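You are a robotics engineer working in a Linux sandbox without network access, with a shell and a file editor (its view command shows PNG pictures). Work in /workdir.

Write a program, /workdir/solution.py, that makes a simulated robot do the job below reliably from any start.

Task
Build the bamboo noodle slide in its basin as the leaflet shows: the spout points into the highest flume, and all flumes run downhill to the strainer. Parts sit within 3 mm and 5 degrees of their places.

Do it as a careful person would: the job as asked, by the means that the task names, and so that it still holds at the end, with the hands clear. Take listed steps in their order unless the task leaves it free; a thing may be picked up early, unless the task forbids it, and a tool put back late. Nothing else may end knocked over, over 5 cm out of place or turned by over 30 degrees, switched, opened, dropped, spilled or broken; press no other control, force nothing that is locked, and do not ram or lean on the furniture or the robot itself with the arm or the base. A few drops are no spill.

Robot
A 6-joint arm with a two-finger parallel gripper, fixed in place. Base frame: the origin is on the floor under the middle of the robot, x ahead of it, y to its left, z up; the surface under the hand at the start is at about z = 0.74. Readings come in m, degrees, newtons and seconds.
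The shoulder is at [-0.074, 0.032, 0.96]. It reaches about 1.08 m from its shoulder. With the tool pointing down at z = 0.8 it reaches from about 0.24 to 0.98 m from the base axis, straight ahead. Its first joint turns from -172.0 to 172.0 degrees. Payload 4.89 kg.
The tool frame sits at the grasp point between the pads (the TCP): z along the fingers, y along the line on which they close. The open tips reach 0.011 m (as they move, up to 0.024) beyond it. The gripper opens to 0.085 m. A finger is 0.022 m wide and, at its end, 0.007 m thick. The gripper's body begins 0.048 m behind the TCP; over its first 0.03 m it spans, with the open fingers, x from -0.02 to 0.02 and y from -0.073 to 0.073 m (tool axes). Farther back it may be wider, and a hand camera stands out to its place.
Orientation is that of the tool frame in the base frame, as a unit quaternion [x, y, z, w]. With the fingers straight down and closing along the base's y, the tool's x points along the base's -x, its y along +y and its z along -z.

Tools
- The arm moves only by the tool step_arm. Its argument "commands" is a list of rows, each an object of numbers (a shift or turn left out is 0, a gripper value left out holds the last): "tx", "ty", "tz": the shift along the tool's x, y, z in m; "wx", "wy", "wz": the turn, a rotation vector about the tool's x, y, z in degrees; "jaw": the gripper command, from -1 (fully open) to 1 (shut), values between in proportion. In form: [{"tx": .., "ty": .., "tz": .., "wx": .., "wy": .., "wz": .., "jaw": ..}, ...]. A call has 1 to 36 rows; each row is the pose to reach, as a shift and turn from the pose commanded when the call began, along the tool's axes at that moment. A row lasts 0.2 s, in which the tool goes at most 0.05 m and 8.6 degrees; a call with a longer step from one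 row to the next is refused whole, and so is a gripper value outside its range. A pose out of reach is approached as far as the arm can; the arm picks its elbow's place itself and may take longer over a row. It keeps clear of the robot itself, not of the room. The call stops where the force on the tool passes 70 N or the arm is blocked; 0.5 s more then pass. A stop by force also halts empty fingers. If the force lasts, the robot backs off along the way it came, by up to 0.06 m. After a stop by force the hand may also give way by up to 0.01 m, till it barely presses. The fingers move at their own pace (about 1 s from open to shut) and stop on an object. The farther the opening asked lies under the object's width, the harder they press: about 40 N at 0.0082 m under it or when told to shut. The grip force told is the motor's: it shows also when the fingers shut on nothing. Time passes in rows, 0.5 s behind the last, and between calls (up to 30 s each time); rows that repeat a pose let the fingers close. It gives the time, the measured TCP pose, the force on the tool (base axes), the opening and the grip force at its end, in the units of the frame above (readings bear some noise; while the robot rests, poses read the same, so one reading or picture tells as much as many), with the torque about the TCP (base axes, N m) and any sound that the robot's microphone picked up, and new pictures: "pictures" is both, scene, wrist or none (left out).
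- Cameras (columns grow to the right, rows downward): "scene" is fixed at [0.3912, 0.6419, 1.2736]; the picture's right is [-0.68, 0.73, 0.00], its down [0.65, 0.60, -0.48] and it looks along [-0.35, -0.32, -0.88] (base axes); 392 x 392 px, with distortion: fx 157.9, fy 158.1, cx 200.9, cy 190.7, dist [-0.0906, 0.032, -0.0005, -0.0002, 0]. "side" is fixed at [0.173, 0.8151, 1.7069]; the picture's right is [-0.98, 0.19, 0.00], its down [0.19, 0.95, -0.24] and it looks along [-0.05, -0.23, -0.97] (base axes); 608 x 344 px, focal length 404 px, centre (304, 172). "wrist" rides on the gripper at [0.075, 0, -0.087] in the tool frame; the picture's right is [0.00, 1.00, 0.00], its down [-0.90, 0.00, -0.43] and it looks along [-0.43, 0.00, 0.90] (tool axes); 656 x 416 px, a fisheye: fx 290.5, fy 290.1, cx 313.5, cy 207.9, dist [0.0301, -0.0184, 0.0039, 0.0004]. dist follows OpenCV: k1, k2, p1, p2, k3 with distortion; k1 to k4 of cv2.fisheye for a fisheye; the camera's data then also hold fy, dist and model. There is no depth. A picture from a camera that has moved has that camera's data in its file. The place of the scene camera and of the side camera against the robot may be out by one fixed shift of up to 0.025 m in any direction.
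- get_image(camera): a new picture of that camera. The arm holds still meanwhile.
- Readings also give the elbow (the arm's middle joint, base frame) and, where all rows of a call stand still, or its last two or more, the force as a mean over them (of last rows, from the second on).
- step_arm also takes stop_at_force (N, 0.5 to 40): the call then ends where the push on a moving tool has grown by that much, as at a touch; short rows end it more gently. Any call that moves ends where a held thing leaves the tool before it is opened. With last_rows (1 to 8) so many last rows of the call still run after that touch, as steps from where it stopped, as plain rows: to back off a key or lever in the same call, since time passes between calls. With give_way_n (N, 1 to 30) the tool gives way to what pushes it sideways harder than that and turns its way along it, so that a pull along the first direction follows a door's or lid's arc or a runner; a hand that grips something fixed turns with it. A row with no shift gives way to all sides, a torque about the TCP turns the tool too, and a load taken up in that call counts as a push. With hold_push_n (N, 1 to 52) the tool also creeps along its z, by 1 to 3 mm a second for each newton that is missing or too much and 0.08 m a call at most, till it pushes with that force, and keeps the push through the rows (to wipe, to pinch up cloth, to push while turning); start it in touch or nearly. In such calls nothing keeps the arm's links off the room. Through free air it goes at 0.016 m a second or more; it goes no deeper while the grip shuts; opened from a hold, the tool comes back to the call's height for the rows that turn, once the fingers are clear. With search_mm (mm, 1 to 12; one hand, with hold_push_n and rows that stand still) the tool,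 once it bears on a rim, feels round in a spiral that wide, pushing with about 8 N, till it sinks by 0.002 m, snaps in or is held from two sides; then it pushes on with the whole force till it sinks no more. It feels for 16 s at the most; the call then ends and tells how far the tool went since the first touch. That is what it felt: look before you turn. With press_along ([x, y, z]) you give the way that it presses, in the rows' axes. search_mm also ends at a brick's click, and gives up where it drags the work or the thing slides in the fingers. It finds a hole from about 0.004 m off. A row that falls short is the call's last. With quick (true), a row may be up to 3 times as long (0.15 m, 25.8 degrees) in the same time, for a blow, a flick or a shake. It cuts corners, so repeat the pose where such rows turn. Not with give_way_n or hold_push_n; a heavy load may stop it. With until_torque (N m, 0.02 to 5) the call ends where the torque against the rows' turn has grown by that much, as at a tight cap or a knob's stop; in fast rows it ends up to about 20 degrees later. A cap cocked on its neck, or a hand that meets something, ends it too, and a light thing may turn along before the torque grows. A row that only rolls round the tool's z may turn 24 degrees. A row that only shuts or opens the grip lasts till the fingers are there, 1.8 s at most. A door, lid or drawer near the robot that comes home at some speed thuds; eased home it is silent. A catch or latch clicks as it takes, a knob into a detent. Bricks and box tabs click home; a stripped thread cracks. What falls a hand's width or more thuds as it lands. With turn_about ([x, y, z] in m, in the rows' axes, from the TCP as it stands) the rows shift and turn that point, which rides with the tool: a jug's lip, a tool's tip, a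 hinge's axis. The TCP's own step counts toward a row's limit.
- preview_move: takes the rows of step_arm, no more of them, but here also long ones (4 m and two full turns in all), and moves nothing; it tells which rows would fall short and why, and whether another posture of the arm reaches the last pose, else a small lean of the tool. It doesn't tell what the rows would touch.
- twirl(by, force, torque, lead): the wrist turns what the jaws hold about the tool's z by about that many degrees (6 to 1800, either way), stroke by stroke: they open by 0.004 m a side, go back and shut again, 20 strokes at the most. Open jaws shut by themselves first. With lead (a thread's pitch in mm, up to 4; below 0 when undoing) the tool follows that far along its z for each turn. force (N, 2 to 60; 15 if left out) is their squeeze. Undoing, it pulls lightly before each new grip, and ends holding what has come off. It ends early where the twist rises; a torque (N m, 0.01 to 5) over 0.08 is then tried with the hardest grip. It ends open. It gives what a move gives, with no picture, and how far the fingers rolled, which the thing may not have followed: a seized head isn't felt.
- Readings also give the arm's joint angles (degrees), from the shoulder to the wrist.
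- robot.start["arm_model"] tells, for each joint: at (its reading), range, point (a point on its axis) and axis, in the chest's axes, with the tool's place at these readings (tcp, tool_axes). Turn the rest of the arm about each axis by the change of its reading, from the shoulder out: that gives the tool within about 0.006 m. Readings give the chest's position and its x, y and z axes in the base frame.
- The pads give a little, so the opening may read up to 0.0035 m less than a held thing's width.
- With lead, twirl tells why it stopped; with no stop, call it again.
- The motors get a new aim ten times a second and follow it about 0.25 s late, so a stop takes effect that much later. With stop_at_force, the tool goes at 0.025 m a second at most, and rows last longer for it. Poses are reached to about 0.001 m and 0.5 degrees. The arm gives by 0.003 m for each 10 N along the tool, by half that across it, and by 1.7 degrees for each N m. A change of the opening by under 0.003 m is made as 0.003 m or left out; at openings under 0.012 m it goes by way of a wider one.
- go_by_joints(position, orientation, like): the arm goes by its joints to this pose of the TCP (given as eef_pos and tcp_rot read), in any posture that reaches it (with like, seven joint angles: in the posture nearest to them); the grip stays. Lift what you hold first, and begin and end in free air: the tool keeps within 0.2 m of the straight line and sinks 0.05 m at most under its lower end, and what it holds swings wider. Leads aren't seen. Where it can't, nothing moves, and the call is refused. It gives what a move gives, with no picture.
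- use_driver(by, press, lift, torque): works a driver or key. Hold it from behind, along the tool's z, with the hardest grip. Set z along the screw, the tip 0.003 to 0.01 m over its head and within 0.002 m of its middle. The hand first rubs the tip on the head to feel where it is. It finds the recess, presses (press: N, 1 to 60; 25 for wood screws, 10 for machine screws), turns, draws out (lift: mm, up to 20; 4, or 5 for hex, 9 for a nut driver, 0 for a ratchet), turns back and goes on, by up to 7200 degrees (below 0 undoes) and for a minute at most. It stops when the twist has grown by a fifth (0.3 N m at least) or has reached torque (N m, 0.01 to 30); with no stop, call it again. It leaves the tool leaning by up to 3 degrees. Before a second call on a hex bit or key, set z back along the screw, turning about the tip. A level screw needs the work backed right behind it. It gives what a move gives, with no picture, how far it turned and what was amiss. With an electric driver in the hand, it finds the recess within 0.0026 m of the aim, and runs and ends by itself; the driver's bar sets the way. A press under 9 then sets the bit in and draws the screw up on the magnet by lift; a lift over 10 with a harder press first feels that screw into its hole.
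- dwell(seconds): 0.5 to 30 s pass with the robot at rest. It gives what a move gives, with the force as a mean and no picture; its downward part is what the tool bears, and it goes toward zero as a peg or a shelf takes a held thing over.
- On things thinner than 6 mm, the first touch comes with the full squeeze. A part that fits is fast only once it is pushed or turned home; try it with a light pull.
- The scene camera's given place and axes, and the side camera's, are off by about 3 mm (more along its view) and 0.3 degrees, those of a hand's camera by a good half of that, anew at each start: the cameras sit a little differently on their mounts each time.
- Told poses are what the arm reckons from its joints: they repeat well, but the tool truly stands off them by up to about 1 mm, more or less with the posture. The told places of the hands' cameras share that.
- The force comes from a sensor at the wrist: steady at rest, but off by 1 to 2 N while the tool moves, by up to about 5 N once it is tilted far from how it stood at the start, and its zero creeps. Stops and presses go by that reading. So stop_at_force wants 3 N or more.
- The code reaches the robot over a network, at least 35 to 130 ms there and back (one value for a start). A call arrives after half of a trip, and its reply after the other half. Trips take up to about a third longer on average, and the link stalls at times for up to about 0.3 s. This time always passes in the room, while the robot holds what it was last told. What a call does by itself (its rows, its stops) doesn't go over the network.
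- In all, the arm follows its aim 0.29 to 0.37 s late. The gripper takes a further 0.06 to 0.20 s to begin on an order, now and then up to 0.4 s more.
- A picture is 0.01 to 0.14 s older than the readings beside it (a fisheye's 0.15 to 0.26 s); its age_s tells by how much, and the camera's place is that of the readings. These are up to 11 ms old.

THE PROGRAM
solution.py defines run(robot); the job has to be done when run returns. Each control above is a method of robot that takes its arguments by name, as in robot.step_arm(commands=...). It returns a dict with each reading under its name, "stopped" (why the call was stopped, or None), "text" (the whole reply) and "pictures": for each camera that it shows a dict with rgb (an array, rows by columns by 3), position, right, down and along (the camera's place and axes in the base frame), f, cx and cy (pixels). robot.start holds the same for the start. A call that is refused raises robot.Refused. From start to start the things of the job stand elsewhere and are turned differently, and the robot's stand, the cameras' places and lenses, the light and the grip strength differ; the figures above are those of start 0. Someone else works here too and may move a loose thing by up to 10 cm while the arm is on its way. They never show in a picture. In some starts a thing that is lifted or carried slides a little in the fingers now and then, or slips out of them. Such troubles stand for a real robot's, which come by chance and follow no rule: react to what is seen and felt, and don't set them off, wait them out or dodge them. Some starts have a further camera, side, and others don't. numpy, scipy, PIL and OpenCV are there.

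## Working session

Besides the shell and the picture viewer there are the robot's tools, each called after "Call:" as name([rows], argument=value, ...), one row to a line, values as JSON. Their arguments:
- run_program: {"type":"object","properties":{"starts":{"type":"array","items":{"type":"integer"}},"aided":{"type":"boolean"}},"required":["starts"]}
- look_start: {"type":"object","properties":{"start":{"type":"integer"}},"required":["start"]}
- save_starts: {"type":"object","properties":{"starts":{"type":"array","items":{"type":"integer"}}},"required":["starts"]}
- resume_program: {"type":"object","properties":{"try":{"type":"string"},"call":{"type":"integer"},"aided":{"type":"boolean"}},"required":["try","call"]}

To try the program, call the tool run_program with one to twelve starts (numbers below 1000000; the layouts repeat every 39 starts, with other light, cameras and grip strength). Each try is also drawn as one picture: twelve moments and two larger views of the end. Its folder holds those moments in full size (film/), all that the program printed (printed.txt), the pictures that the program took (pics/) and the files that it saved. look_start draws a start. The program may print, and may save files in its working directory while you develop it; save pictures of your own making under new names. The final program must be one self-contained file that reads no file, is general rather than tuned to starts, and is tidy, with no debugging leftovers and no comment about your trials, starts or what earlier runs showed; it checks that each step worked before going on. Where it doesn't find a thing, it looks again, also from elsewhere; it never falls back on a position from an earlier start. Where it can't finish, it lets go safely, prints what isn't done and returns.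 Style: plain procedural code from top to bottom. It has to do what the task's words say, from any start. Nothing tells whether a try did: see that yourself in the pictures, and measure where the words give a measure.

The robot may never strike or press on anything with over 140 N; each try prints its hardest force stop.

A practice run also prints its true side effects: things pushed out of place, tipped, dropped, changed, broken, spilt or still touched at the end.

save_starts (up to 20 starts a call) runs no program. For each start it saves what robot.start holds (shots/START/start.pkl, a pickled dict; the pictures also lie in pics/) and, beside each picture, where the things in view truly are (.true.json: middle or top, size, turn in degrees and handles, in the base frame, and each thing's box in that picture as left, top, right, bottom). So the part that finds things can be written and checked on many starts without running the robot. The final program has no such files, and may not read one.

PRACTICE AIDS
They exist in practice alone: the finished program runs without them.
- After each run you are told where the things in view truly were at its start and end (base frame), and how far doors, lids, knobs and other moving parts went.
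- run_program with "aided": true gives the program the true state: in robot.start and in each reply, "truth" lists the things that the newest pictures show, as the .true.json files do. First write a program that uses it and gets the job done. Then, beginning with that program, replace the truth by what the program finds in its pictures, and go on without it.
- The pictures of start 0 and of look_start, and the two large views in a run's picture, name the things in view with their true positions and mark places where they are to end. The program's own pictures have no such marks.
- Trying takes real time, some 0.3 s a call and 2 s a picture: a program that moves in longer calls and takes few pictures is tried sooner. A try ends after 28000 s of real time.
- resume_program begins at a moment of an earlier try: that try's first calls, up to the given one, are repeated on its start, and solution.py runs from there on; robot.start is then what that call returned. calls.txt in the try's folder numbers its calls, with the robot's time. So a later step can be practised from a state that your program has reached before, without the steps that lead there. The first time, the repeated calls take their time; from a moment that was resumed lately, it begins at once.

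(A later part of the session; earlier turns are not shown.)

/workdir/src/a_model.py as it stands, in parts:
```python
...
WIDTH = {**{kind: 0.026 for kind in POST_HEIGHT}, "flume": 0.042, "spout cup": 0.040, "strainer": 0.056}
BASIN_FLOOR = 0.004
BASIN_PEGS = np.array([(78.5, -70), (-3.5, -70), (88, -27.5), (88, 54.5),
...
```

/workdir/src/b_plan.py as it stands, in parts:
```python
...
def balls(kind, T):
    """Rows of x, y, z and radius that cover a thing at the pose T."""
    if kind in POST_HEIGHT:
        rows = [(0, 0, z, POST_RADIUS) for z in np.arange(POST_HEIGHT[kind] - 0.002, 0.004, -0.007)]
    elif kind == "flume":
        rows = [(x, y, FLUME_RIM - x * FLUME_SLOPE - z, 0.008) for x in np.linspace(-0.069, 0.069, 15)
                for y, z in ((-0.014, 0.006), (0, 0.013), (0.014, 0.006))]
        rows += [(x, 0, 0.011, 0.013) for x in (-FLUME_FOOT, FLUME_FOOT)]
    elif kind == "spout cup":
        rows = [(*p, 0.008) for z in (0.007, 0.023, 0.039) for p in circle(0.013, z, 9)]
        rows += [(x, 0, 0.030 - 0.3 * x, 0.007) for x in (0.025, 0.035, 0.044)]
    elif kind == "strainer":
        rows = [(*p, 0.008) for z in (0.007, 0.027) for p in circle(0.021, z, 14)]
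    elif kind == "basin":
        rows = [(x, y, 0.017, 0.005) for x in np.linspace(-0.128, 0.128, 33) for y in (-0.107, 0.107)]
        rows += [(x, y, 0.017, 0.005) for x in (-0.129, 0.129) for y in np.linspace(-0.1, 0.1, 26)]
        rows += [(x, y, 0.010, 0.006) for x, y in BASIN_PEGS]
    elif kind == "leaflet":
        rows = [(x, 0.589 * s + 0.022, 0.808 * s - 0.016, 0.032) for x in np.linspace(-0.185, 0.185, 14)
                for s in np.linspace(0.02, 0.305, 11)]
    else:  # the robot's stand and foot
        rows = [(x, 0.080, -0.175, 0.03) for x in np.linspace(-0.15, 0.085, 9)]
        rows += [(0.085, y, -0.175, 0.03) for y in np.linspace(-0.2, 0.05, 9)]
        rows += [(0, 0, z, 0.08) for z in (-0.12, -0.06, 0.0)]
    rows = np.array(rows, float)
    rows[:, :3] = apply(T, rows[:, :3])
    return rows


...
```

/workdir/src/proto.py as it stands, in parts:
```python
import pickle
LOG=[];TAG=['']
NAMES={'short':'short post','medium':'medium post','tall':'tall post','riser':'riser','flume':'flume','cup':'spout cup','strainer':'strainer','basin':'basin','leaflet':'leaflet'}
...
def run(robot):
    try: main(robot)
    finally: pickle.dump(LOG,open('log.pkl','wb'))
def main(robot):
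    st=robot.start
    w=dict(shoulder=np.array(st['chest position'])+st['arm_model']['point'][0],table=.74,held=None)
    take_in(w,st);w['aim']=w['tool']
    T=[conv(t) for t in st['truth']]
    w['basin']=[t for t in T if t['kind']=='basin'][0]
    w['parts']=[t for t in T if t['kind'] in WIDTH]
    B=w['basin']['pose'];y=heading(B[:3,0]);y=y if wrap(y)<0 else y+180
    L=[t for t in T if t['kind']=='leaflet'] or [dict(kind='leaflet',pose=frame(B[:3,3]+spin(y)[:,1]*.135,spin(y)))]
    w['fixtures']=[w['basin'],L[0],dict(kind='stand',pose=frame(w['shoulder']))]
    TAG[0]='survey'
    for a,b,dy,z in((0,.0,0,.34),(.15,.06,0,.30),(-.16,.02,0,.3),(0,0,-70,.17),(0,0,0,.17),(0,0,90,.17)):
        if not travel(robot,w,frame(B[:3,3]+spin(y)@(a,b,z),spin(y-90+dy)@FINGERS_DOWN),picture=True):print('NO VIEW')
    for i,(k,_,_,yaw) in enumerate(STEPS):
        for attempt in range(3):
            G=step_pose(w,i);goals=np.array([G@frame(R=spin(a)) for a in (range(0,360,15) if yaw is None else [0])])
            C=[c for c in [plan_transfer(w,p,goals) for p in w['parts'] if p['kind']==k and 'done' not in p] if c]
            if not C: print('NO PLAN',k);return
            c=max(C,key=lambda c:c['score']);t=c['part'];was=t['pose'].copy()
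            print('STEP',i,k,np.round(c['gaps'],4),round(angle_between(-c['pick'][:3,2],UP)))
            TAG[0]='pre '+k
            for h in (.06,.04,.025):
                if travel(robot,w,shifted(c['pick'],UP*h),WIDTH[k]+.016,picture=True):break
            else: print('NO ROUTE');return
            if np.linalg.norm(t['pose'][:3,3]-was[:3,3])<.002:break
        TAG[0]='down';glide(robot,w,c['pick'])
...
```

```bash
cd /workdir; cut -c1-330 $(ls -d runs/* | tail -1)/printed.txt
```

```text
  0 0.0  [0.0643, 0.5961, 0.9987] F [0.0, 0.0, 0.0] w 0.0851 0.0 
  1 2.5 survey [0.2519, 0.5618, 1.08] F [-0.3, -0.2, 0.6] w 0.0851 0.1 
  2 4.9 survey [0.3121, 0.4114, 1.0401] F [0.4, -0.1, 0.9] w 0.0851 0.1 
  3 8.0 survey [0.2717, 0.7221, 1.04] F [-0.3, 0.1, 0.7] w 0.0851 0.0 
  4 11.9 survey [0.2521, 0.5621, 0.9101] F [0.0, 0.2, 0.6] w 0.0851 0.1 
  5 15.8 survey [0.2519, 0.5622, 0.9101] F [-0.2, 0.1, 0.7] w 0.0851 0.0 
  6 20.6 survey [0.2516, 0.5621, 0.9099] F [0.2, 0.2, 0.6] w 0.0851 0.1 
STEP 0 strainer [0.0123 0.0113] 0
  7 23.9 pre strainer [0.1428, 0.787, 0.833] F [0.5, 0.3, 0.4] w 0.0724 0.1 
  8 25.8 down [0.1424, 0.7868, 0.7735] F [0.0, 0.3, 0.9] w 0.0724 0.0 
  9 28.0 grip [0.1424, 0.7868, 0.7734] F [-0.2, 0.0, 0.8] w 0.0553 39.1 
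 10 29.3 lift [0.1426, 0.7868, 0.7883] F [0.1, 0.2, -0.1] w 0.0553 38.5 
 11 32.6 carry strainer [0.1885, 0.6228, 0.7976] F [-0.2, -0.1, 0.6] w 0.0553 39.2 
   INHAND [0.4 0.2 0.5] tilt 0
 12 35.1 insert [0.1889, 0.6225, 0.7853] F [0.0, -0.3, 0.5] w 0.0549 38.7 ["stopped in row 9: the force on the tool changed by as much as was asked; the commanded pose now lies on the row's line, as far along as the tool got"]
   d [ 0.6 -1.   8.2]
 13 37.0 press [0.1891, 0.622, 0.7794] F [1.3, -6.5, 11.3] w 0.0542 36.5 
   d [ 0.8 -1.5  2.3]
 14 38.5 release [0.1891, 0.6219, 0.7794] F [-0.1, 0.3, 0.8] w 0.0665 0.1 
 15 40.2 after strainer [0.1891, 0.6234, 0.8352] F [0.4, 0.0, 0.3] w 0.0665 0.0 
   MOVED strainer [0.188 0.624 0.744] [ 0.7 -1.5  4. ] tilt 0
STEP 1 short post [0.0109 0.0081] 0
 16 44.2 pre short post [0.1393, 0.4008, 0.8305] F [-0.4, 0.2, 0.7] w 0.0423 0.1 
 17 46.2 down [0.1392, 0.4009, 0.7698] F [0.1, -0.2, 0.4] w 0.0423 0.1 
 18 48.1 grip [0.1392, 0.4009, 0.7699] F [-0.3, 0.1, 0.5] w 0.0255 40.0 
 19 49.4 lift [0.1392, 0.4007, 0.7855] F [-0.2, -0.3, 0.0] w 0.0255 40.1 
 20 52.7 carry short post [0.1816, 0.4836, 0.7938] F [-0.4, -0.2, 0.8] w 0.0255 40.0 
   INHAND [1.4 0.5 0.5] tilt 0
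 21 55.4 insert [0.1825, 0.4835, 0.7783] F [0.4, 0.7, 1.6] w 0.0255 39.9 ["stopped in row 10: the force on the tool changed by as much as was asked; the commanded pose now lies on the row's line, as far along as the tool got"]
   d [ 0.5 -0.   4. ]
 22 57.3 press [0.1826, 0.4836, 0.7779] F [2.3, -3.5, 18.5] w 0.0255 39.9 
   d [0.6 0.1 3.6]
 23 59.3 release [0.1825, 0.4835, 0.7778] F [-0.5, 0.3, 1.1] w 0.036 0.0 
 24 61.2 after short post [0.1813, 0.483, 0.8305] F [0.0, 0.1, 0.5] w 0.036 0.1 
   MOVED short post [0.182 0.484 0.744] [2.  0.5 4. ] tilt 0
STEP 2 short post [0.0123 0.0048] 12
 25 66.3 pre short post [0.1386, 0.3219, 0.8757] F [0.8, 0.7, 1.2] w 0.042 0.1 
 26 68.0 pre short post [0.1379, 0.3206, 0.8304] F [0.6, 0.0, 1.4] w 0.042 0.0 
 27 69.9 down [0.1378, 0.3206, 0.7709] F [0.4, 0.4, 1.5] w 0.042 0.1 
 28 71.5 grip [0.1378, 0.3206, 0.771] F [0.5, 0.3, 1.5] w 0.0259 39.8 
 29 72.8 lift [0.1375, 0.3202, 0.7854] F [0.5, 0.6, 1.0] w 0.0259 39.5 
 30 77.5 carry short post [0.1831, 0.5672, 0.7937] F [0.8, 0.5, 1.1] w 0.0259 40.1 
 31 78.4 carry short post [0.1831, 0.5671, 0.7937] F [1.1, 0.3, 1.0] w 0.0259 39.9 
   INHAND [ 0.1 -0.9 -0.5] tilt 0
 32 80.9 insert [0.1837, 0.5663, 0.7791] F [1.2, 0.0, 1.8] w 0.0259 39.8 ["stopped in row 10: the force on the tool changed by as much as was asked; the commanded pose now lies on the row's line, as far along as the tool got"]
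   d [ 1.6 -0.3  4.9]
 33 82.8 press [0.1837, 0.5664, 0.779] F [1.2, -6.0, 19.4] w 0.0259 39.7 
   d [ 1.6 -0.2  4.8]
 34 84.4 release [0.1837, 0.5663, 0.779] F [0.8, 0.5, 1.2] w 0.036 0.1 
 35 86.1 after short post [0.1835, 0.5669, 0.8316] F [0.9, 0.4, 1.2] w 0.036 0.1 
   MOVED short post [0.182 0.566 0.744] [ 2.  -1.5  4. ] tilt 0
STEP 3 flume [0.04   0.0323] 0
 36 88.3 pre flume [0.0625, 0.5442, 0.8492] F [0.0, 0.1, 0.7] w 0.0581 0.0 
 37 90.2 down [0.0627, 0.5446, 0.7891] F [-0.1, 0.0, 0.7] w 0.0581 0.1 
 38 91.7 grip [0.0627, 0.5446, 0.7894] F [0.0, -0.3, 1.2] w 0.0416 39.8 
 39 93.0 lift [0.0624, 0.5446, 0.8037] F [0.1, 0.1, 0.4] w 0.0416 39.9 
 40 97.8 carry flume [0.1194, 0.5345, 0.8558] F [0.0, 0.4, -0.1] w 0.0416 39.5 
 41 102.5 carry flume [0.1816, 0.5243, 0.8411] F [0.1, 0.5, 0.4] w 0.0416 39.6 
 42 103.4 carry flume [0.1816, 0.5242, 0.8412] F [0.2, 0.4, 0.2] w 0.0416 39.7 
   INHAND [ 0.5 -0.4 -1.6] tilt 1
 43 106.2 insert [0.1825, 0.5244, 0.8252] F [0.2, 0.0, 0.9] w 0.0416 39.9 ["stopped in row 11: the force on the tool changed by as much as was asked; the commanded pose now lies on the row's line, as far along as the tool got"]
   d [ 0.5 -0.1  4.6]
 44 108.1 press [0.1826, 0.5246, 0.8247] F [0.2, -2.5, 19.9] w 0.0416 39.7 
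   d [0.6 0.1 4.1]
 45 109.6 release [0.1826, 0.5246, 0.8247] F [0.0, 0.0, 0.6] w 0.0522 0.1 
 46 111.5 after flume [0.1817, 0.5248, 0.8763] F [-0.1, 0.5, 0.3] w 0.0522 0.1 
   MOVED flume [0.182 0.525 0.772] [ 1.  -0.5  4. ] tilt 0
STEP 4 medium post [0.0108 0.0067] 24
 47 117.1 pre medium post [0.2472, 0.35, 0.9071] F [0.1, -0.1, 1.1] w 0.042 0.1 
 48 119.7 pre medium post [0.2556, 0.3279, 0.8618] F [0.3, -0.4, 0.9] w 0.042 0.0 
 49 121.4 down [0.2557, 0.3278, 0.8021] F [0.4, -0.3, 1.0] w 0.042 0.0 
 50 122.9 grip [0.2558, 0.3277, 0.8022] F [0.7, -0.6, 1.4] w 0.0255 40.3 
 51 124.2 lift [0.2557, 0.3282, 0.8171] F [0.7, -0.4, 0.5] w 0.0255 39.6 
 52 128.9 carry medium post [0.2264, 0.4734, 0.8251] F [0.3, 0.0, 0.7] w 0.0255 39.8 
 53 129.8 carry medium post [0.2264, 0.4734, 0.8253] F [0.4, -0.1, 0.6] w 0.0255 40.1 
   INHAND [ 0.6  0.1 -1.4] tilt 0
 54 132.6 insert [0.2274, 0.474, 0.8103] F [0.8, 0.2, 1.3] w 0.0255 40.1 ["stopped in row 11: the force on the tool changed by as much as was asked; the commanded pose now lies on the row's line, as far along as the tool got"]
   d [ 0.8 -0.4  5.4]
 55 134.5 press [0.2276, 0.4743, 0.8101] F [-0.9, -2.2, 18.9] w 0.0255 39.9 
   d [ 1.  -0.1  5.2]
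 56 136.2 release [0.2277, 0.4744, 0.8101] F [0.5, -0.8, 1.0] w 0.0364 0.0 
 57 138.2 after medium post [0.2262, 0.4742, 0.8641] F [0.4, -0.5, 0.4] w 0.0364 0.0 
   MOVED medium post [0.225 0.474 0.744] [ 1.5 -0.   4. ] tilt 0
STEP 5 medium post [0.0109 0.0236] 0
 58 141.5 pre medium post [0.3083, 0.3565, 0.8618] F [-0.2, 0.2, 0.6] w 0.042 0.1 
 59 143.2 down [0.3083, 0.3566, 0.8015] F [0.2, 0.4, 0.6] w 0.042 0.0 
 60 144.8 grip [0.3083, 0.3567, 0.8016] F [0.2, 0.5, 0.9] w 0.0259 39.8 
 61 146.1 lift [0.308, 0.3564, 0.8163] F [-0.4, 0.2, 0.0] w 0.0259 39.6 
 62 149.2 carry medium post [0.307, 0.4737, 0.8257] F [0.0, 0.3, 0.8] w 0.0259 40.1 
   INHAND [-0.2 -0.8 -0.4] tilt 1
 63 152.1 insert [0.3068, 0.4741, 0.8096] F [-0.7, 0.3, 0.8] w 0.0259 39.7 ["stopped in row 11: the force on the tool changed by as much as was asked; the commanded pose now lies on the row's line, as far along as the tool got"]
   d [0.3 0.1 4.3]
 64 154.0 press [0.3067, 0.4743, 0.8095] F [-1.8, -0.7, 19.4] w 0.0259 40.0 
   d [0.2 0.3 4.2]
 65 156.1 release [0.3068, 0.4743, 0.8095] F [-0.4, 0.3, 0.4] w 0.0364 0.1 
 66 157.8 after medium post [0.3068, 0.474, 0.8617] F [-0.2, 0.0, 0.7] w 0.0364 0.0 
   MOVED medium post [0.306 0.474 0.744] [ 0.5 -0.   4. ] tilt 0
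STEP 6 flume [0.0033 0.0274] 0
 67 161.3 pre flume [0.2849, 0.7485, 0.8482] F [-0.2, 0.0, 0.6] w 0.0584 0.0 
 68 163.3 down [0.2848, 0.7487, 0.7881] F [-0.1, -0.3, 0.6] w 0.0584 0.1 
 69 165.4 grip [0.2848, 0.7487, 0.7883] F [0.1, -0.1, 0.5] w 0.0416 39.4 
 70 166.8 lift [0.2849, 0.7486, 0.8024] F [0.1, 0.0, -0.3] w 0.0416 39.4 
 71 171.5 carry flume [0.2775, 0.6406, 0.8976] F [-0.3, -0.3, 0.6] w 0.0416 39.3 
 72 176.2 carry flume [0.2654, 0.4736, 0.8978] F [-0.2, 0.6, 0.1] w 0.0416 39.0 
 73 177.5 carry flume [0.2655, 0.4736, 0.8828] F [0.0, 0.4, 0.4] w 0.0416 39.2 
   INHAND [ 0.5  0.4 -0.2] tilt 0
 74 180.5 insert [0.2657, 0.4741, 0.8661] F [-0.3, 0.3, 1.2] w 0.0416 39.2 ["stopped in row 12: the force on the tool changed by as much as was asked; the commanded pose now lies on the row's line, as far along as the tool got"]
   d [0.2 0.1 3.5]
 75 182.4 press [0.2657, 0.4742, 0.8659] F [-0.5, -0.7, 19.4] w 0.0416 39.2 
   d [0.2 0.2 3.3]
 76 184.5 release [0.2657, 0.4742, 0.8659] F [0.1, 0.3, 0.6] w 0.0522 0.1 
 77 186.3 after flume [0.266, 0.4745, 0.9185] F [-0.1, -0.2, 0.4] w 0.0522 0.0 
   MOVED flume [0.266 0.474 0.814] [ 0.5 -0.   4. ] tilt 0
STEP 7 tall post [0.0185 0.0084] 12
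 78 191.9 pre tall post [0.2305, 0.4124, 0.9127] F [-0.5, 0.2, 0.0] w 0.042 0.1 
 79 194.6 pre tall post [0.2216, 0.397, 0.9115] F [-0.7, 0.4, -0.3] w 0.042 0.0 
 80 196.6 down [0.2213, 0.3965, 0.8512] F [-0.7, 0.1, 0.7] w 0.042 0.0 
 81 198.1 grip [0.2214, 0.3965, 0.8513] F [-0.7, 0.1, 0.9] w 0.0255 40.0 
 82 199.4 lift [0.2221, 0.397, 0.8661] F [-0.7, 0.2, -0.6] w 0.0255 39.8 
 83 204.1 carry tall post [0.2569, 0.4436, 1.01] F [-0.5, -0.1, 0.1] w 0.0255 39.8 
 84 208.8 carry tall post [0.314, 0.5175, 0.9833] F [0.8, 0.0, 0.9] w 0.0255 40.3 
 85 210.9 carry tall post [0.3139, 0.5173, 0.8748] F [0.4, 0.1, 1.1] w 0.0255 40.0 
   INHAND [-0.1 -1.  -0.6] tilt 0
 86 213.8 insert [0.3141, 0.5178, 0.8597] F [0.7, 0.7, 2.1] w 0.0255 39.9 ["stopped in row 11: the force on the tool changed by as much as was asked; the commanded pose now lies on the row's line, as far along as the tool got"]
   d [0.1 0.2 4.5]
 87 215.7 press [0.3143, 0.5181, 0.8596] F [-1.5, 1.4, 18.4] w 0.0255 39.7 
   d [0.3 0.5 4.4]
 88 217.5 release [0.3143, 0.5181, 0.8596] F [0.4, 0.5, 1.4] w 0.0364 0.1 
 89 219.2 after tall post [0.3139, 0.5175, 0.9123] F [0.5, 0.4, 1.0] w 0.0364 0.2 
   MOVED tall post [0.314 0.517 0.744] [ 1.  -0.5  4. ] tilt 0
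STEP 8 tall post [0.04 0.04] 0
 90 224.3 pre tall post [0.2279, 0.3576, 0.9062] F [0.1, 0.4, 1.0] w 0.0423 0.0 
 91 227.2 pre tall post [0.2024, 0.3102, 0.9045] F [0.1, -0.1, 0.7] w 0.0423 0.1 
 92 228.9 down [0.2018, 0.3096, 0.8446] F [-0.4, 0.0, 1.0] w 0.0423 0.0 
 93 230.4 grip [0.2018, 0.3096, 0.8447] F [-0.3, -0.3, 1.6] w 0.0259 40.7 
 94 231.8 lift [0.2021, 0.3098, 0.8595] F [0.0, 0.4, -0.2] w 0.0259 39.3 
 95 236.5 carry tall post [0.4002, 0.563, 0.9821] F [0.3, -0.1, 0.3] w 0.0259 39.6 
 96 239.0 carry tall post [0.3146, 0.5981, 0.8669] F [0.0, -0.1, 0.3] w 0.0259 39.8 
   INHAND [ 0.5  0.2 -1.6] tilt 0
 97 241.8 insert [0.3142, 0.598, 0.8531] F [0.1, 0.1, 1.2] w 0.0259 40.1 ["stopped in row 11: the force on the tool changed by as much as was asked; the commanded pose now lies on the row's line, as far along as the tool got"]
   d [ 0.2 -0.5  5.8]
 98 243.8 press [0.3144, 0.5982, 0.8531] F [-2.6, -4.1, 20.7] w 0.0259 39.6 
   d [ 0.4 -0.3  5.8]
 99 245.6 release [0.3144, 0.5981, 0.853] F [0.1, -0.2, 1.1] w 0.0364 0.2 
100 247.5 after tall post [0.3144, 0.598, 0.904] F [-0.3, 0.5, 0.6] w 0.0364 0.0 
   MOVED tall post [0.314 0.598 0.744] [ 0.  -1.5  4. ] tilt 0
STEP 9 flume [0.04   0.0334] 0
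101 251.5 pre flume [0.2743, 0.8127, 0.8486] F [-0.5, 0.2, 0.5] w 0.0584 0.0 
102 253.4 down [0.2744, 0.8128, 0.7885] F [0.1, 0.6, 1.1] w 0.0584 0.1 
103 255.5 grip [0.2744, 0.8128, 0.7888] F [0.0, 0.5, 1.0] w 0.0416 39.8 
104 256.8 lift [0.2746, 0.8127, 0.8035] F [-0.2, 0.3, 0.1] w 0.0416 39.4 
105 261.8 carry flume [0.304, 0.618, 0.9398] F [-0.1, 0.6, -0.1] w 0.0416 38.7 
106 264.3 carry flume [0.3135, 0.5573, 0.9247] F [-0.2, 0.1, 0.8] w 0.0416 39.2 
   INHAND [ 0.5  0.8 -0.1] tilt 0
107 267.2 insert [0.3136, 0.5576, 0.9087] F [0.1, -0.1, 0.9] w 0.0416 39.7 ["stopped in row 12: the force on the tool changed by as much as was asked; the commanded pose now lies on the row's line, as far along as the tool got"]
   d [-0.4  0.1  4.1]
108 269.1 press [0.3142, 0.5577, 0.9082] F [-0.5, -2.4, 19.3] w 0.0416 39.0 
   d [0.2 0.2 3.6]
109 270.9 release [0.3142, 0.5577, 0.9082] F [-0.2, -0.1, 0.5] w 0.0522 0.0 
110 272.6 after flume [0.3138, 0.5572, 0.96] F [-0.3, 0.5, 0.0] w 0.0522 0.0 
   MOVED flume [0.314 0.558 0.856] [ 1.  -0.5  4. ] tilt 0
STEP 10 riser [0.04   0.0084] 0
111 277.7 pre riser [0.3476, 0.3168, 0.9584] F [-0.3, -0.1, 0.9] w 0.042 0.2 
112 280.0 pre riser [0.3529, 0.2794, 0.9587] F [-0.1, 0.7, 0.8] w 0.042 0.0 
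113 281.9 down [0.3528, 0.2802, 0.8988] F [0.0, -0.2, 1.0] w 0.042 0.1 
114 283.4 grip [0.3528, 0.2802, 0.8989] F [0.4, -0.4, 1.3] w 0.0259 39.9 
115 284.7 lift [0.3524, 0.28, 0.9132] F [-0.2, 0.1, 0.2] w 0.0259 39.8 
116 289.6 carry riser [0.327, 0.5323, 1.1027] F [-0.5, -0.2, -0.3] w 0.0259 39.6 
117 293.9 carry riser [0.3138, 0.6604, 0.9232] F [-0.4, 0.2, 0.3] w 0.0259 40.0 
   INHAND [ 1.2 -0.4  0.1] tilt 0
118 296.9 insert [0.3136, 0.6601, 0.9072] F [-0.1, 0.2, 1.1] w 0.0259 39.7 ["stopped in row 12: the force on the tool changed by as much as was asked; the commanded pose now lies on the row's line, as far along as the tool got"]
   d [-0.4  0.6  3.9]
119 298.8 press [0.3141, 0.6606, 0.9071] F [-1.2, -2.6, 21.0] w 0.0259 39.8 
   d [0.1 1.1 3.8]
120 301.0 release [0.3141, 0.6606, 0.9071] F [-0.1, 0.3, 0.7] w 0.0364 0.1 
121 302.9 after riser [0.3139, 0.6607, 0.9578] F [0.0, 0.0, 0.5] w 0.0364 0.0 
   MOVED riser [0.314 0.66  0.744] [ 0.  -1.5  4. ] tilt 0
STEP 11 spout cup [0.0324 0.0174] 0
122 306.9 pre spout cup [0.0707, 0.6792, 0.842] F [-0.3, 0.4, 0.7] w 0.0563 0.0 
123 308.8 down [0.0708, 0.6796, 0.7817] F [-0.2, 0.2, 0.7] w 0.0563 0.1 
124 310.3 grip [0.0707, 0.6796, 0.7819] F [-0.2, 0.2, 0.9] w 0.0392 39.5 
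125 311.6 lift [0.0708, 0.6793, 0.7966] F [-0.1, 0.3, 0.4] w 0.0392 40.0 
126 316.4 carry spout cup [0.3092, 0.6594, 0.9889] F [-0.2, 0.0, 0.4] w 0.0392 40.0 
127 317.9 carry spout cup [0.3139, 0.6589, 0.974] F [0.0, 0.2, 0.5] w 0.0392 39.4 
   INHAND [ 0.1  0.5 -0.1] tilt 0
128 320.9 insert [0.3141, 0.6588, 0.9581] F [-0.2, -0.1, 0.7] w 0.0392 40.1 ["stopped in row 12: the force on the tool changed by as much as was asked; the commanded pose now lies on the row's line, as far along as the tool got"]
   d [ 0.1 -0.7  4.2]
129 322.8 press [0.314, 0.6597, 0.9566] F [-1.2, -1.4, 20.7] w 0.0388 39.2 
   d [0.  0.2 2.7]
130 324.3 release [0.3145, 0.6602, 0.9563] F [-0.2, 0.0, 0.7] w 0.0497 0.0 
131 326.0 after spout cup [0.3138, 0.6596, 1.0068] F [-0.1, 0.2, 0.3] w 0.0497 0.0 
   MOVED spout cup [0.314 0.66  0.912] [ 0. -1.  4.] tilt 0
132 330.8 end [0.2604, 0.5755, 1.0619] F [-0.1, 0.5, 0.8] w 0.0851 0.1 
133 333.1 end [0.2525, 0.5622, 1.0706] F [-0.2, 0.3, 0.7] w 0.0851 0.0 
```

View /workdir/runs/007_start0/film.png

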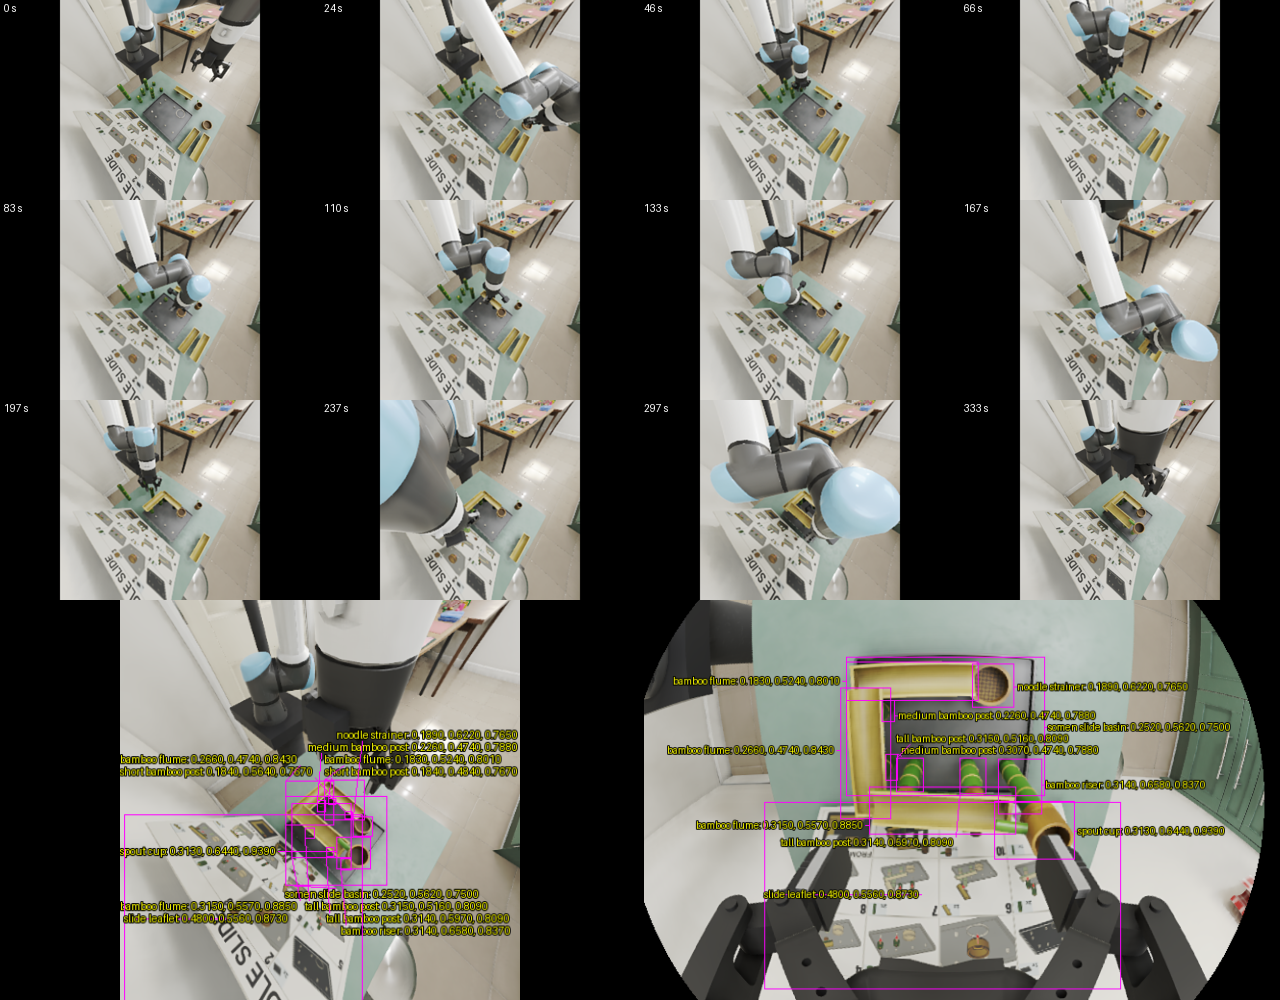

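```bash
cd /workdir; sed -i 's/BASIN_FLOOR = 0.004/BASIN_FLOOR = 0.008/; s/rows += \[(x, y, 0.010, 0.006) for x, y in BASIN_PEGS\]/rows += [(x, y, 0.014, 0.006) for x, y in BASIN_PEGS]/' src/a_model.py src/b_plan.py
python3 - <<'E'
s=open('src/proto.py').read()
s=s.replace("LOG=[];TAG=['']","LOG=[];TAG=[''];_p=print;OUT=[]\ndef print(*a):\n    l=' '.join(map(str,a));OUT.append(l)\n    if l[:4] in('LOST','NO P','NO R','NO V'):_p(l[:300])")
s=s.replace("finally: pickle.dump(LOG,open('log.pkl','wb'))","finally: pickle.dump(LOG,open('log.pkl','wb'));open('dbg.txt','w').write('\\n'.join(OUT))")
s=s.replace("    st=robot.start\n","    st=robot.start;LOG.clear();OUT.clear()\n")
s=s.replace("if not C: print('NO PLAN',k);return","if not C: print('NO PLAN',k);return")
open('src/proto.py','w').write(s)
E
cat src/a_model.py src/b_plan.py src/c_move.py src/proto.py > solution.py; df -h /workdir | tail -1
```

```text
/dev/vda        252G  1.6G   80G   2% /
```

Call:
run_program(starts=[1,3,4,7,9,11,13,14], aided=true)

```text
start 1: the program ran to its end; ended at 332 s after 129 calls; force stops 0; side effects: none; picture: runs/008_start1/film.png
truly, at the start (base frame, m): somen slide basin middle [0.164, 0.618, 0.75], turned -88.0 degrees; short bamboo post middle [0.026, 0.439, 0.759], turned -154.0 degrees; short bamboo post middle [0.225, 0.428, 0.759], turned -170.0 degrees; bamboo flume middle [0.007, 0.55, 0.765], turned -84.0 degrees; medium bamboo post middle [0.274, 0.424, 0.78], turned -72.0 degrees; medium bamboo post middle [0.012, 0.358, 0.78], turned -99.0 degrees; bamboo flume middle [0.208, 0.794, 0.765], turned 4.0 degrees; tall bamboo post middle [0.124, 0.386, 0.801], turned -122.0 degrees; tall bamboo post middle [0.152, 0.329, 0.801],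 turned -91.0 degrees; bamboo flume middle [0.239, 0.874, 0.765], turned -11.0 degrees; bamboo riser middle [0.235, 0.375, 0.829], turned -92.0 degrees; spout cup middle [-0.001, 0.803, 0.763], turned -131.0 degrees; noodle strainer middle [0.103, 0.889, 0.757], turned 52.0 degrees; slide leaflet middle [0.428, 0.593, 0.873], turned -93.0 degrees
truly, at the end (base frame, m): somen slide basin middle [0.163, 0.618, 0.75], turned -88.0 degrees; short bamboo post middle [0.098, 0.538, 0.767], turned 167.0 degrees; short bamboo post middle [0.095, 0.618, 0.767], turned -63.0 degrees; bamboo flume middle [0.229, 0.624, 0.789], turned -84.0 degrees; medium bamboo post middle [0.141, 0.529, 0.788], turned -77.0 degrees; medium bamboo post middle [0.219, 0.521, 0.792], turned -122.0 degrees; bamboo flume middle [0.188, 0.575, 0.771], turned 156.0 degrees; tall bamboo post middle [0.193, 0.723, 0.77], turned 42.0 degrees; tall bamboo post middle [0.25, 0.676, 0.761], turned 2.0 degrees; bamboo flume middle [0.096, 0.577, 0.801], turned 93.0 degrees; bamboo riser middle [0.234, 0.81, 0.764], turned 32.0 degrees; spout cup middle [0.158, 0.652, 0.771], turned 47.0 degrees; noodle strainer middle [0.098, 0.675, 0.765], turned 42.0 degrees; slide leaflet middle [0.428, 0.593, 0.873], turned -93.0 degrees

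start 3: the program ran to its end; ended at 130 s after 53 calls; force stops 0; side effects: none; picture: runs/008_start3/film.png
truly, at the start (base frame, m): somen slide basin middle [0.577, 0.392, 0.75], turned -141.0 degrees; short bamboo post middle [0.338, 0.319, 0.759], turned 39.0 degrees; short bamboo post middle [0.416, 0.281, 0.759], turned 60.0 degrees; bamboo flume middle [0.457, 0.547, 0.765], turned -155.0 degrees; medium bamboo post middle [0.384, 0.444, 0.78], turned -42.0 degrees; medium bamboo post middle [0.513, 0.17, 0.78], turned 23.0 degrees; bamboo flume middle [0.722, 0.505, 0.765], turned -47.0 degrees; tall bamboo post middle [0.357, 0.373, 0.801], turned -123.0 degrees; tall bamboo post middle [0.374, 0.253, 0.801], turned -131.0 degrees; bamboo flume middle [0.785, 0.576, 0.765], turned 119.0 degrees; bamboo riser middle [0.435, 0.198, 0.829], turned -164.0 degrees; spout cup middle [0.568, 0.645, 0.763], turned 119.0 degrees; noodle strainer middle [0.641, 0.693, 0.757], turned -132.0 degrees; slide leaflet middle [0.758, 0.222, 0.873], turned -135.0 degrees
truly, at the end (base frame, m): somen slide basin middle [0.577, 0.392, 0.75], turned -141.0 degrees; short bamboo post middle [0.536, 0.446, 0.767], turned 43.0 degrees; short bamboo post middle [0.465, 0.415, 0.768], turned 151.0 degrees; bamboo flume middle [0.457, 0.547, 0.765], turned -155.0 degrees; medium bamboo post middle [0.384, 0.444, 0.78], turned -42.0 degrees; medium bamboo post middle [0.368, 0.321, 0.753], turned 167.0 degrees; bamboo flume middle [0.543, 0.388, 0.765], turned 46.0 degrees; tall bamboo post middle [0.356, 0.373, 0.801], turned -123.0 degrees; tall bamboo post middle [0.374, 0.253, 0.801], turned -131.0 degrees; bamboo flume middle [0.785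, 0.576, 0.765], turned 119.0 degrees; bamboo riser middle [0.435, 0.198, 0.829], turned -164.0 degrees; spout cup middle [0.568, 0.645, 0.763], turned 119.0 degrees; noodle strainer middle [0.585, 0.477, 0.765], turned -170.0 degrees; slide leaflet middle [0.758, 0.222, 0.873], turned -135.0 degrees
LOST 4 medium post [{'name': 'medium bamboo post', 'centre': [0.384, 0.444, 0.78], 'size': [0.026, 0.026, 0.081], 'yaw': -42.0, 'tilt': 0, 'foot_top_z': [0.74, 0.821]}, {'name': 'medium bamboo post', 'centre': [0.368, 0.321, 0.753], 'size': [0.026, 0.026, 0.081], 'yaw': 167.0, 'tilt': 90, 'foot_top_

start 4: the program ran to its end; ended at 234 s after 90 calls; force stops 0; side effects: none; picture: runs/008_start4/film.png
truly, at the start (base frame, m): somen slide basin middle [0.199, 0.569, 0.75], turned -87.0 degrees; short bamboo post middle [-0.022, 0.346, 0.759], turned 128.0 degrees; short bamboo post middle [0.233, 0.385, 0.759], turned -91.0 degrees; bamboo flume middle [-0.009, 0.56, 0.765], turned -86.0 degrees; medium bamboo post middle [0.276, 0.324, 0.78], turned 10.0 degrees; medium bamboo post middle [0.093, 0.4, 0.78], turned -172.0 degrees; bamboo flume middle [0.208, 0.748, 0.765], turned -2.0 degrees; tall bamboo post middle [0.124, 0.337, 0.801], turned -111.0 degrees; tall bamboo post middle [0.17, 0.285, 0.801], turned -104.0 degrees; bamboo flume middle [0.204, 0.821, 0.765], turned 2.0 degrees; bamboo riser middle [0.228, 0.299, 0.829], turned -67.0 degrees; spout cup middle [0.006, 0.698, 0.763], turned -166.0 degrees; noodle strainer middle [0.04, 0.808, 0.757], turned 86.0 degrees; slide leaflet middle [0.425, 0.63, 0.873], turned -90.0 degrees
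truly, at the end (base frame, m): somen slide basin middle [0.198, 0.57, 0.75], turned -87.0 degrees; short bamboo post middle [0.134, 0.488, 0.767], turned 108.0 degrees; short bamboo post middle [0.13, 0.568, 0.767], turned -121.0 degrees; bamboo flume middle [0.132, 0.528, 0.801], turned 93.0 degrees; medium bamboo post middle [0.257, 0.485, 0.788], turned 32.0 degrees; medium bamboo post middle [0.177, 0.481, 0.788], turned 123.0 degrees; bamboo flume middle [0.216, 0.483, 0.843], turned -177.0 degrees; tall bamboo post middle [0.263, 0.527, 0.809], turned -102.0 degrees; tall bamboo post middle [0.17, 0.285, 0.801], turned -104.0 degrees; bamboo flume middle [0.204, 0.821, 0.765], turned 2.0 degrees; bamboo riser middle [0.228, 0.299, 0.829], turned -67.0 degrees; spout cup middle [0.006, 0.698, 0.763], turned -166.0 degrees; noodle strainer middle [0.134, 0.626, 0.765], turned 65.0 degrees; slide leaflet middle [0.425, 0.63, 0.873], turned -90.0 degrees
NO ROUTE

start 7: the program ran to its end; ended at 318 s after 123 calls; force stops 0; side effects: none; picture: runs/008_start7/film.png
truly, at the start (base frame, m): somen slide basin middle [0.192, 0.561, 0.75], turned -94.0 degrees; short bamboo post middle [0.013, 0.428, 0.759], turned 28.0 degrees; short bamboo post middle [0.005, 0.351, 0.759], turned 22.0 degrees; bamboo flume middle [0.025, 0.543, 0.765], turned -100.0 degrees; medium bamboo post middle [0.163, 0.361, 0.78], turned -12.0 degrees; medium bamboo post middle [0.217, 0.388, 0.78], turned -97.0 degrees; bamboo flume middle [0.175, 0.742, 0.765], turned 6.0 degrees; tall bamboo post middle [0.11, 0.383, 0.801], turned -97.0 degrees; tall bamboo post middle [0.108, 0.279, 0.801], turned -93.0 degrees; bamboo flume middle [0.192,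 0.822, 0.765], turned 2.0 degrees; bamboo riser middle [0.248, 0.316, 0.829], turned -94.0 degrees; spout cup middle [-0.009, 0.694, 0.763], turned -75.0 degrees; noodle strainer middle [0.007, 0.793, 0.757], turned -81.0 degrees; slide leaflet middle [0.422, 0.551, 0.873], turned -90.0 degrees
truly, at the end (base frame, m): somen slide basin middle [0.192, 0.561, 0.75], turned -94.0 degrees; short bamboo post middle [0.119, 0.488, 0.767], turned -10.0 degrees; short bamboo post middle [0.124, 0.568, 0.767], turned 24.0 degrees; bamboo flume middle [0.199, 0.472, 0.843], turned 176.0 degrees; medium bamboo post middle [0.16, 0.475, 0.788], turned -35.0 degrees; medium bamboo post middle [0.24, 0.469, 0.788], turned -93.0 degrees; bamboo flume middle [0.121, 0.528, 0.801], turned 86.0 degrees; tall bamboo post middle [0.251, 0.511, 0.809], turned -79.0 degrees; tall bamboo post middle [0.255, 0.591, 0.809], turned -80.0 degrees; bamboo flume middle [0.254, 0.552, 0.885], turned -94.0 degrees; bamboo riser middle [0.259, 0.652, 0.837], turned -68.0 degrees; spout cup middle [0.257, 0.638, 0.939], turned -99.0 degrees; noodle strainer middle [0.134, 0.625, 0.768], turned -122.0 degrees; slide leaflet middle [0.422, 0.551, 0.873], turned -90.0 degrees

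start 9: the program ran to its end; ended at 337 s after 130 calls; force stops 0; side effects: none; picture: runs/008_start9/film.png
truly, at the start (base frame, m): somen slide basin middle [0.518, 0.334, 0.75], turned -135.0 degrees; short bamboo post middle [0.474, 0.031, 0.759], turned -78.0 degrees; short bamboo post middle [0.268, 0.243, 0.759], turned 120.0 degrees; bamboo flume middle [0.395, 0.47, 0.765], turned 26.0 degrees; medium bamboo post middle [0.231, 0.29, 0.78], turned 89.0 degrees; medium bamboo post middle [0.377, 0.22, 0.78], turned -143.0 degrees; bamboo flume middle [0.679, 0.448, 0.765], turned 131.0 degrees; tall bamboo post middle [0.326, 0.345, 0.801], turned -104.0 degrees; tall bamboo post middle [0.323, 0.174, 0.801], turned -120.0 degrees; bamboo flume middle [0.711, 0.536, 0.765], turned -39.0 degrees; bamboo riser middle [0.46, 0.118, 0.829], turned -141.0 degrees; spout cup middle [0.566, 0.524, 0.763], turned 132.0 degrees; noodle strainer middle [0.566, 0.64, 0.757], turned -2.0 degrees
truly, at the end (base frame, m): somen slide basin middle [0.518, 0.335, 0.75], turned -135.0 degrees; short bamboo post middle [0.394, 0.338, 0.763], turned -119.0 degrees; short bamboo post middle [0.474, 0.413, 0.761], turned 178.0 degrees; bamboo flume middle [0.455, 0.366, 0.788], turned 46.0 degrees; medium bamboo post middle [0.438, 0.291, 0.788], turned 120.0 degrees; medium bamboo post middle [0.495, 0.235, 0.788], turned -151.0 degrees; bamboo flume middle [0.467, 0.263, 0.843], turned 135.0 degrees; tall bamboo post middle [0.53, 0.259, 0.809], turned -120.0 degrees; tall bamboo post middle [0.579, 0.312, 0.811], turned -103.0 degrees; bamboo flume middle [0.63, 0.295, 0.804], turned -21.0 degrees; bamboo riser middle [0.643, 0.383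, 0.839], turned -114.0 degrees; spout cup middle [0.719, 0.411, 0.755], turned 65.0 degrees; noodle strainer middle [0.517, 0.42, 0.765], turned -35.0 degrees; slide leaflet middle [0.719, 0.174, 0.873], turned -135.0 degrees

start 11: the program ran to its end; ended at 312 s after 126 calls; force stops 0; side effects: none; picture: runs/008_start11/film.png
truly, at the start (base frame, m): somen slide basin middle [0.57, 0.361, 0.75], turned -133.0 degrees; short bamboo post middle [0.348, 0.395, 0.759], turned 132.0 degrees; short bamboo post middle [0.275, 0.328, 0.759], turned 146.0 degrees; bamboo flume middle [0.443, 0.498, 0.765], turned -137.0 degrees; medium bamboo post middle [0.515, 0.065, 0.78], turned -151.0 degrees; medium bamboo post middle [0.458, 0.207, 0.78], turned 33.0 degrees; bamboo flume middle [0.678, 0.51, 0.765], turned -42.0 degrees; tall bamboo post middle [0.391, 0.3, 0.801], turned -147.0 degrees; tall bamboo post middle [0.378, 0.239, 0.801], turned -132.0 degrees; bamboo flume middle [0.751, 0.547, 0.765], turned -55.0 degrees; bamboo riser middle [0.424, 0.124, 0.829], turned -114.0 degrees; spout cup middle [0.549, 0.582, 0.763], turned -132.0 degrees; noodle strainer middle [0.607, 0.671, 0.757], turned 68.0 degrees
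truly, at the end (base frame, m): somen slide basin middle [0.57, 0.361, 0.75], turned -133.0 degrees; short bamboo post middle [0.467, 0.351, 0.767], turned 93.0 degrees; short bamboo post middle [0.521, 0.409, 0.767], turned 139.0 degrees; bamboo flume middle [0.52, 0.287, 0.843], turned 137.0 degrees; medium bamboo post middle [0.55, 0.259, 0.788], turned -133.0 degrees; medium bamboo post middle [0.491, 0.315, 0.788], turned -12.0 degrees; bamboo flume middle [0.493, 0.38, 0.801], turned 47.0 degrees; tall bamboo post middle [0.585, 0.285, 0.81], turned -148.0 degrees; tall bamboo post middle [0.658, 0.357, 0.812], turned -118.0 degrees; bamboo flume middle [0.615, 0.319, 0.877], turned -134.0 degrees; bamboo riser middle [0.757, 0.452, 0.764], turned -44.0 degrees; spout cup middle [0.643, 0.495, 0.761], turned 159.0 degrees; noodle strainer middle [0.566, 0.446, 0.765], turned 20.0 degrees; slide leaflet middle [0.731, 0.196, 0.873], turned -135.0 degrees

start 13: the program ran to its end; ended at 295 s after 117 calls; force stops 0; side effects: none; picture: runs/008_start13/film.png
truly, at the start (base frame, m): somen slide basin middle [0.194, 0.612, 0.75], turned 96.0 degrees; short bamboo post middle [0.296, 0.432, 0.759], turned -84.0 degrees; short bamboo post middle [0.015, 0.427, 0.759], turned -133.0 degrees; bamboo flume middle [0.019, 0.598, 0.765], turned -87.0 degrees; medium bamboo post middle [-0.041, 0.554, 0.78], turned 142.0 degrees; medium bamboo post middle [0.023, 0.366, 0.78], turned -174.0 degrees; bamboo flume middle [0.195, 0.79, 0.765], turned 0.0 degrees; tall bamboo post middle [0.08, 0.436, 0.801], turned -122.0 degrees; tall bamboo post middle [0.115, 0.35, 0.801], turned -69.0 degrees; bamboo flume middle [0.263, 0.869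, 0.765], turned -1.0 degrees; bamboo riser middle [0.273, 0.348, 0.829], turned -81.0 degrees; spout cup middle [0.019, 0.725, 0.763], turned 150.0 degrees; noodle strainer middle [-0.018, 0.82, 0.757], turned -38.0 degrees
truly, at the end (base frame, m): somen slide basin middle [0.195, 0.612, 0.75], turned 96.0 degrees; short bamboo post middle [0.255, 0.697, 0.767], turned -67.0 degrees; short bamboo post middle [0.263, 0.617, 0.767], turned -163.0 degrees; bamboo flume middle [0.16, 0.523, 0.781], turned -91.0 degrees; medium bamboo post middle [0.213, 0.703, 0.788], turned 116.0 degrees; medium bamboo post middle [0.132, 0.695, 0.788], turned -174.0 degrees; bamboo flume middle [0.318, 0.655, 0.766], turned -84.0 degrees; tall bamboo post middle [0.129, 0.652, 0.809], turned -98.0 degrees; tall bamboo post middle [0.156, 0.479, 0.774], turned -144.0 degrees; bamboo flume middle [0.172, 0.699, 0.843], turned 6.0 degrees; bamboo riser middle [0.101, 0.545, 0.778], turned -85.0 degrees; spout cup middle [0.019, 0.725, 0.763], turned 150.0 degrees; noodle strainer middle [0.263, 0.56, 0.765], turned -79.0 degrees; slide leaflet middle [0.428, 0.592, 0.873], turned -90.0 degrees
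LOST 10 riser [{'name': 'bamboo riser', 'centre': [0.101, 0.545, 0.778], 'size': [0.026, 0.026, 0.179], 'yaw': -85.0, 'tilt': 109, 'foot_top_z': [0.732, 0.824]}]

start 14: the program ran to its end; ended at 327 s after 130 calls; force stops 0; side effects: none; picture: runs/008_start14/film.png
truly, at the start (base frame, m): somen slide basin middle [0.533, 0.351, 0.75], turned 44.0 degrees; short bamboo post middle [0.25, 0.289, 0.759], turned 139.0 degrees; short bamboo post middle [0.352, 0.232, 0.759], turned 46.0 degrees; bamboo flume middle [0.335, 0.395, 0.765], turned -136.0 degrees; medium bamboo post middle [0.397, 0.206, 0.78], turned 14.0 degrees; medium bamboo post middle [0.382, 0.153, 0.78], turned -40.0 degrees; bamboo flume middle [0.685, 0.444, 0.765], turned -47.0 degrees; tall bamboo post middle [0.452, 0.176, 0.801], turned -125.0 degrees; tall bamboo post middle [0.334, 0.292, 0.801], turned -112.0 degrees; bamboo flume middle [0.725, 0.518, 0.765], turned 134.0 degrees; bamboo riser middle [0.358, 0.099, 0.829], turned -143.0 degrees; spout cup middle [0.434, 0.503, 0.763], turned -140.0 degrees; noodle strainer middle [0.512, 0.56, 0.757], turned -32.0 degrees
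truly, at the end (base frame, m): somen slide basin middle [0.534, 0.351, 0.75], turned 44.0 degrees; short bamboo post middle [0.637, 0.355, 0.767], turned 120.0 degrees; short bamboo post middle [0.58, 0.3, 0.767], turned 89.0 degrees; bamboo flume middle [0.609, 0.327, 0.801], turned -136.0 degrees; medium bamboo post middle [0.615, 0.393, 0.788], turned 44.0 degrees; medium bamboo post middle [0.559, 0.451, 0.788], turned -16.0 degrees; bamboo flume middle [0.495, 0.4, 0.885], turned 44.0 degrees; tall bamboo post middle [0.523, 0.427, 0.809], turned -97.0 degrees; tall bamboo post middle [0.466, 0.371, 0.809], turned -106.0 degrees; bamboo flume middle [0.587, 0.423, 0.843], turned -46.0 degrees; bamboo riser middle [0.422, 0.329, 0.837], turned -107.0 degrees; spout cup middle [0.433, 0.339, 0.939], turned 44.0 degrees; noodle strainer middle [0.535, 0.265, 0.765], turned -65.0 degrees; slide leaflet middle [0.696, 0.16, 0.873], turned -135.0 degrees
```

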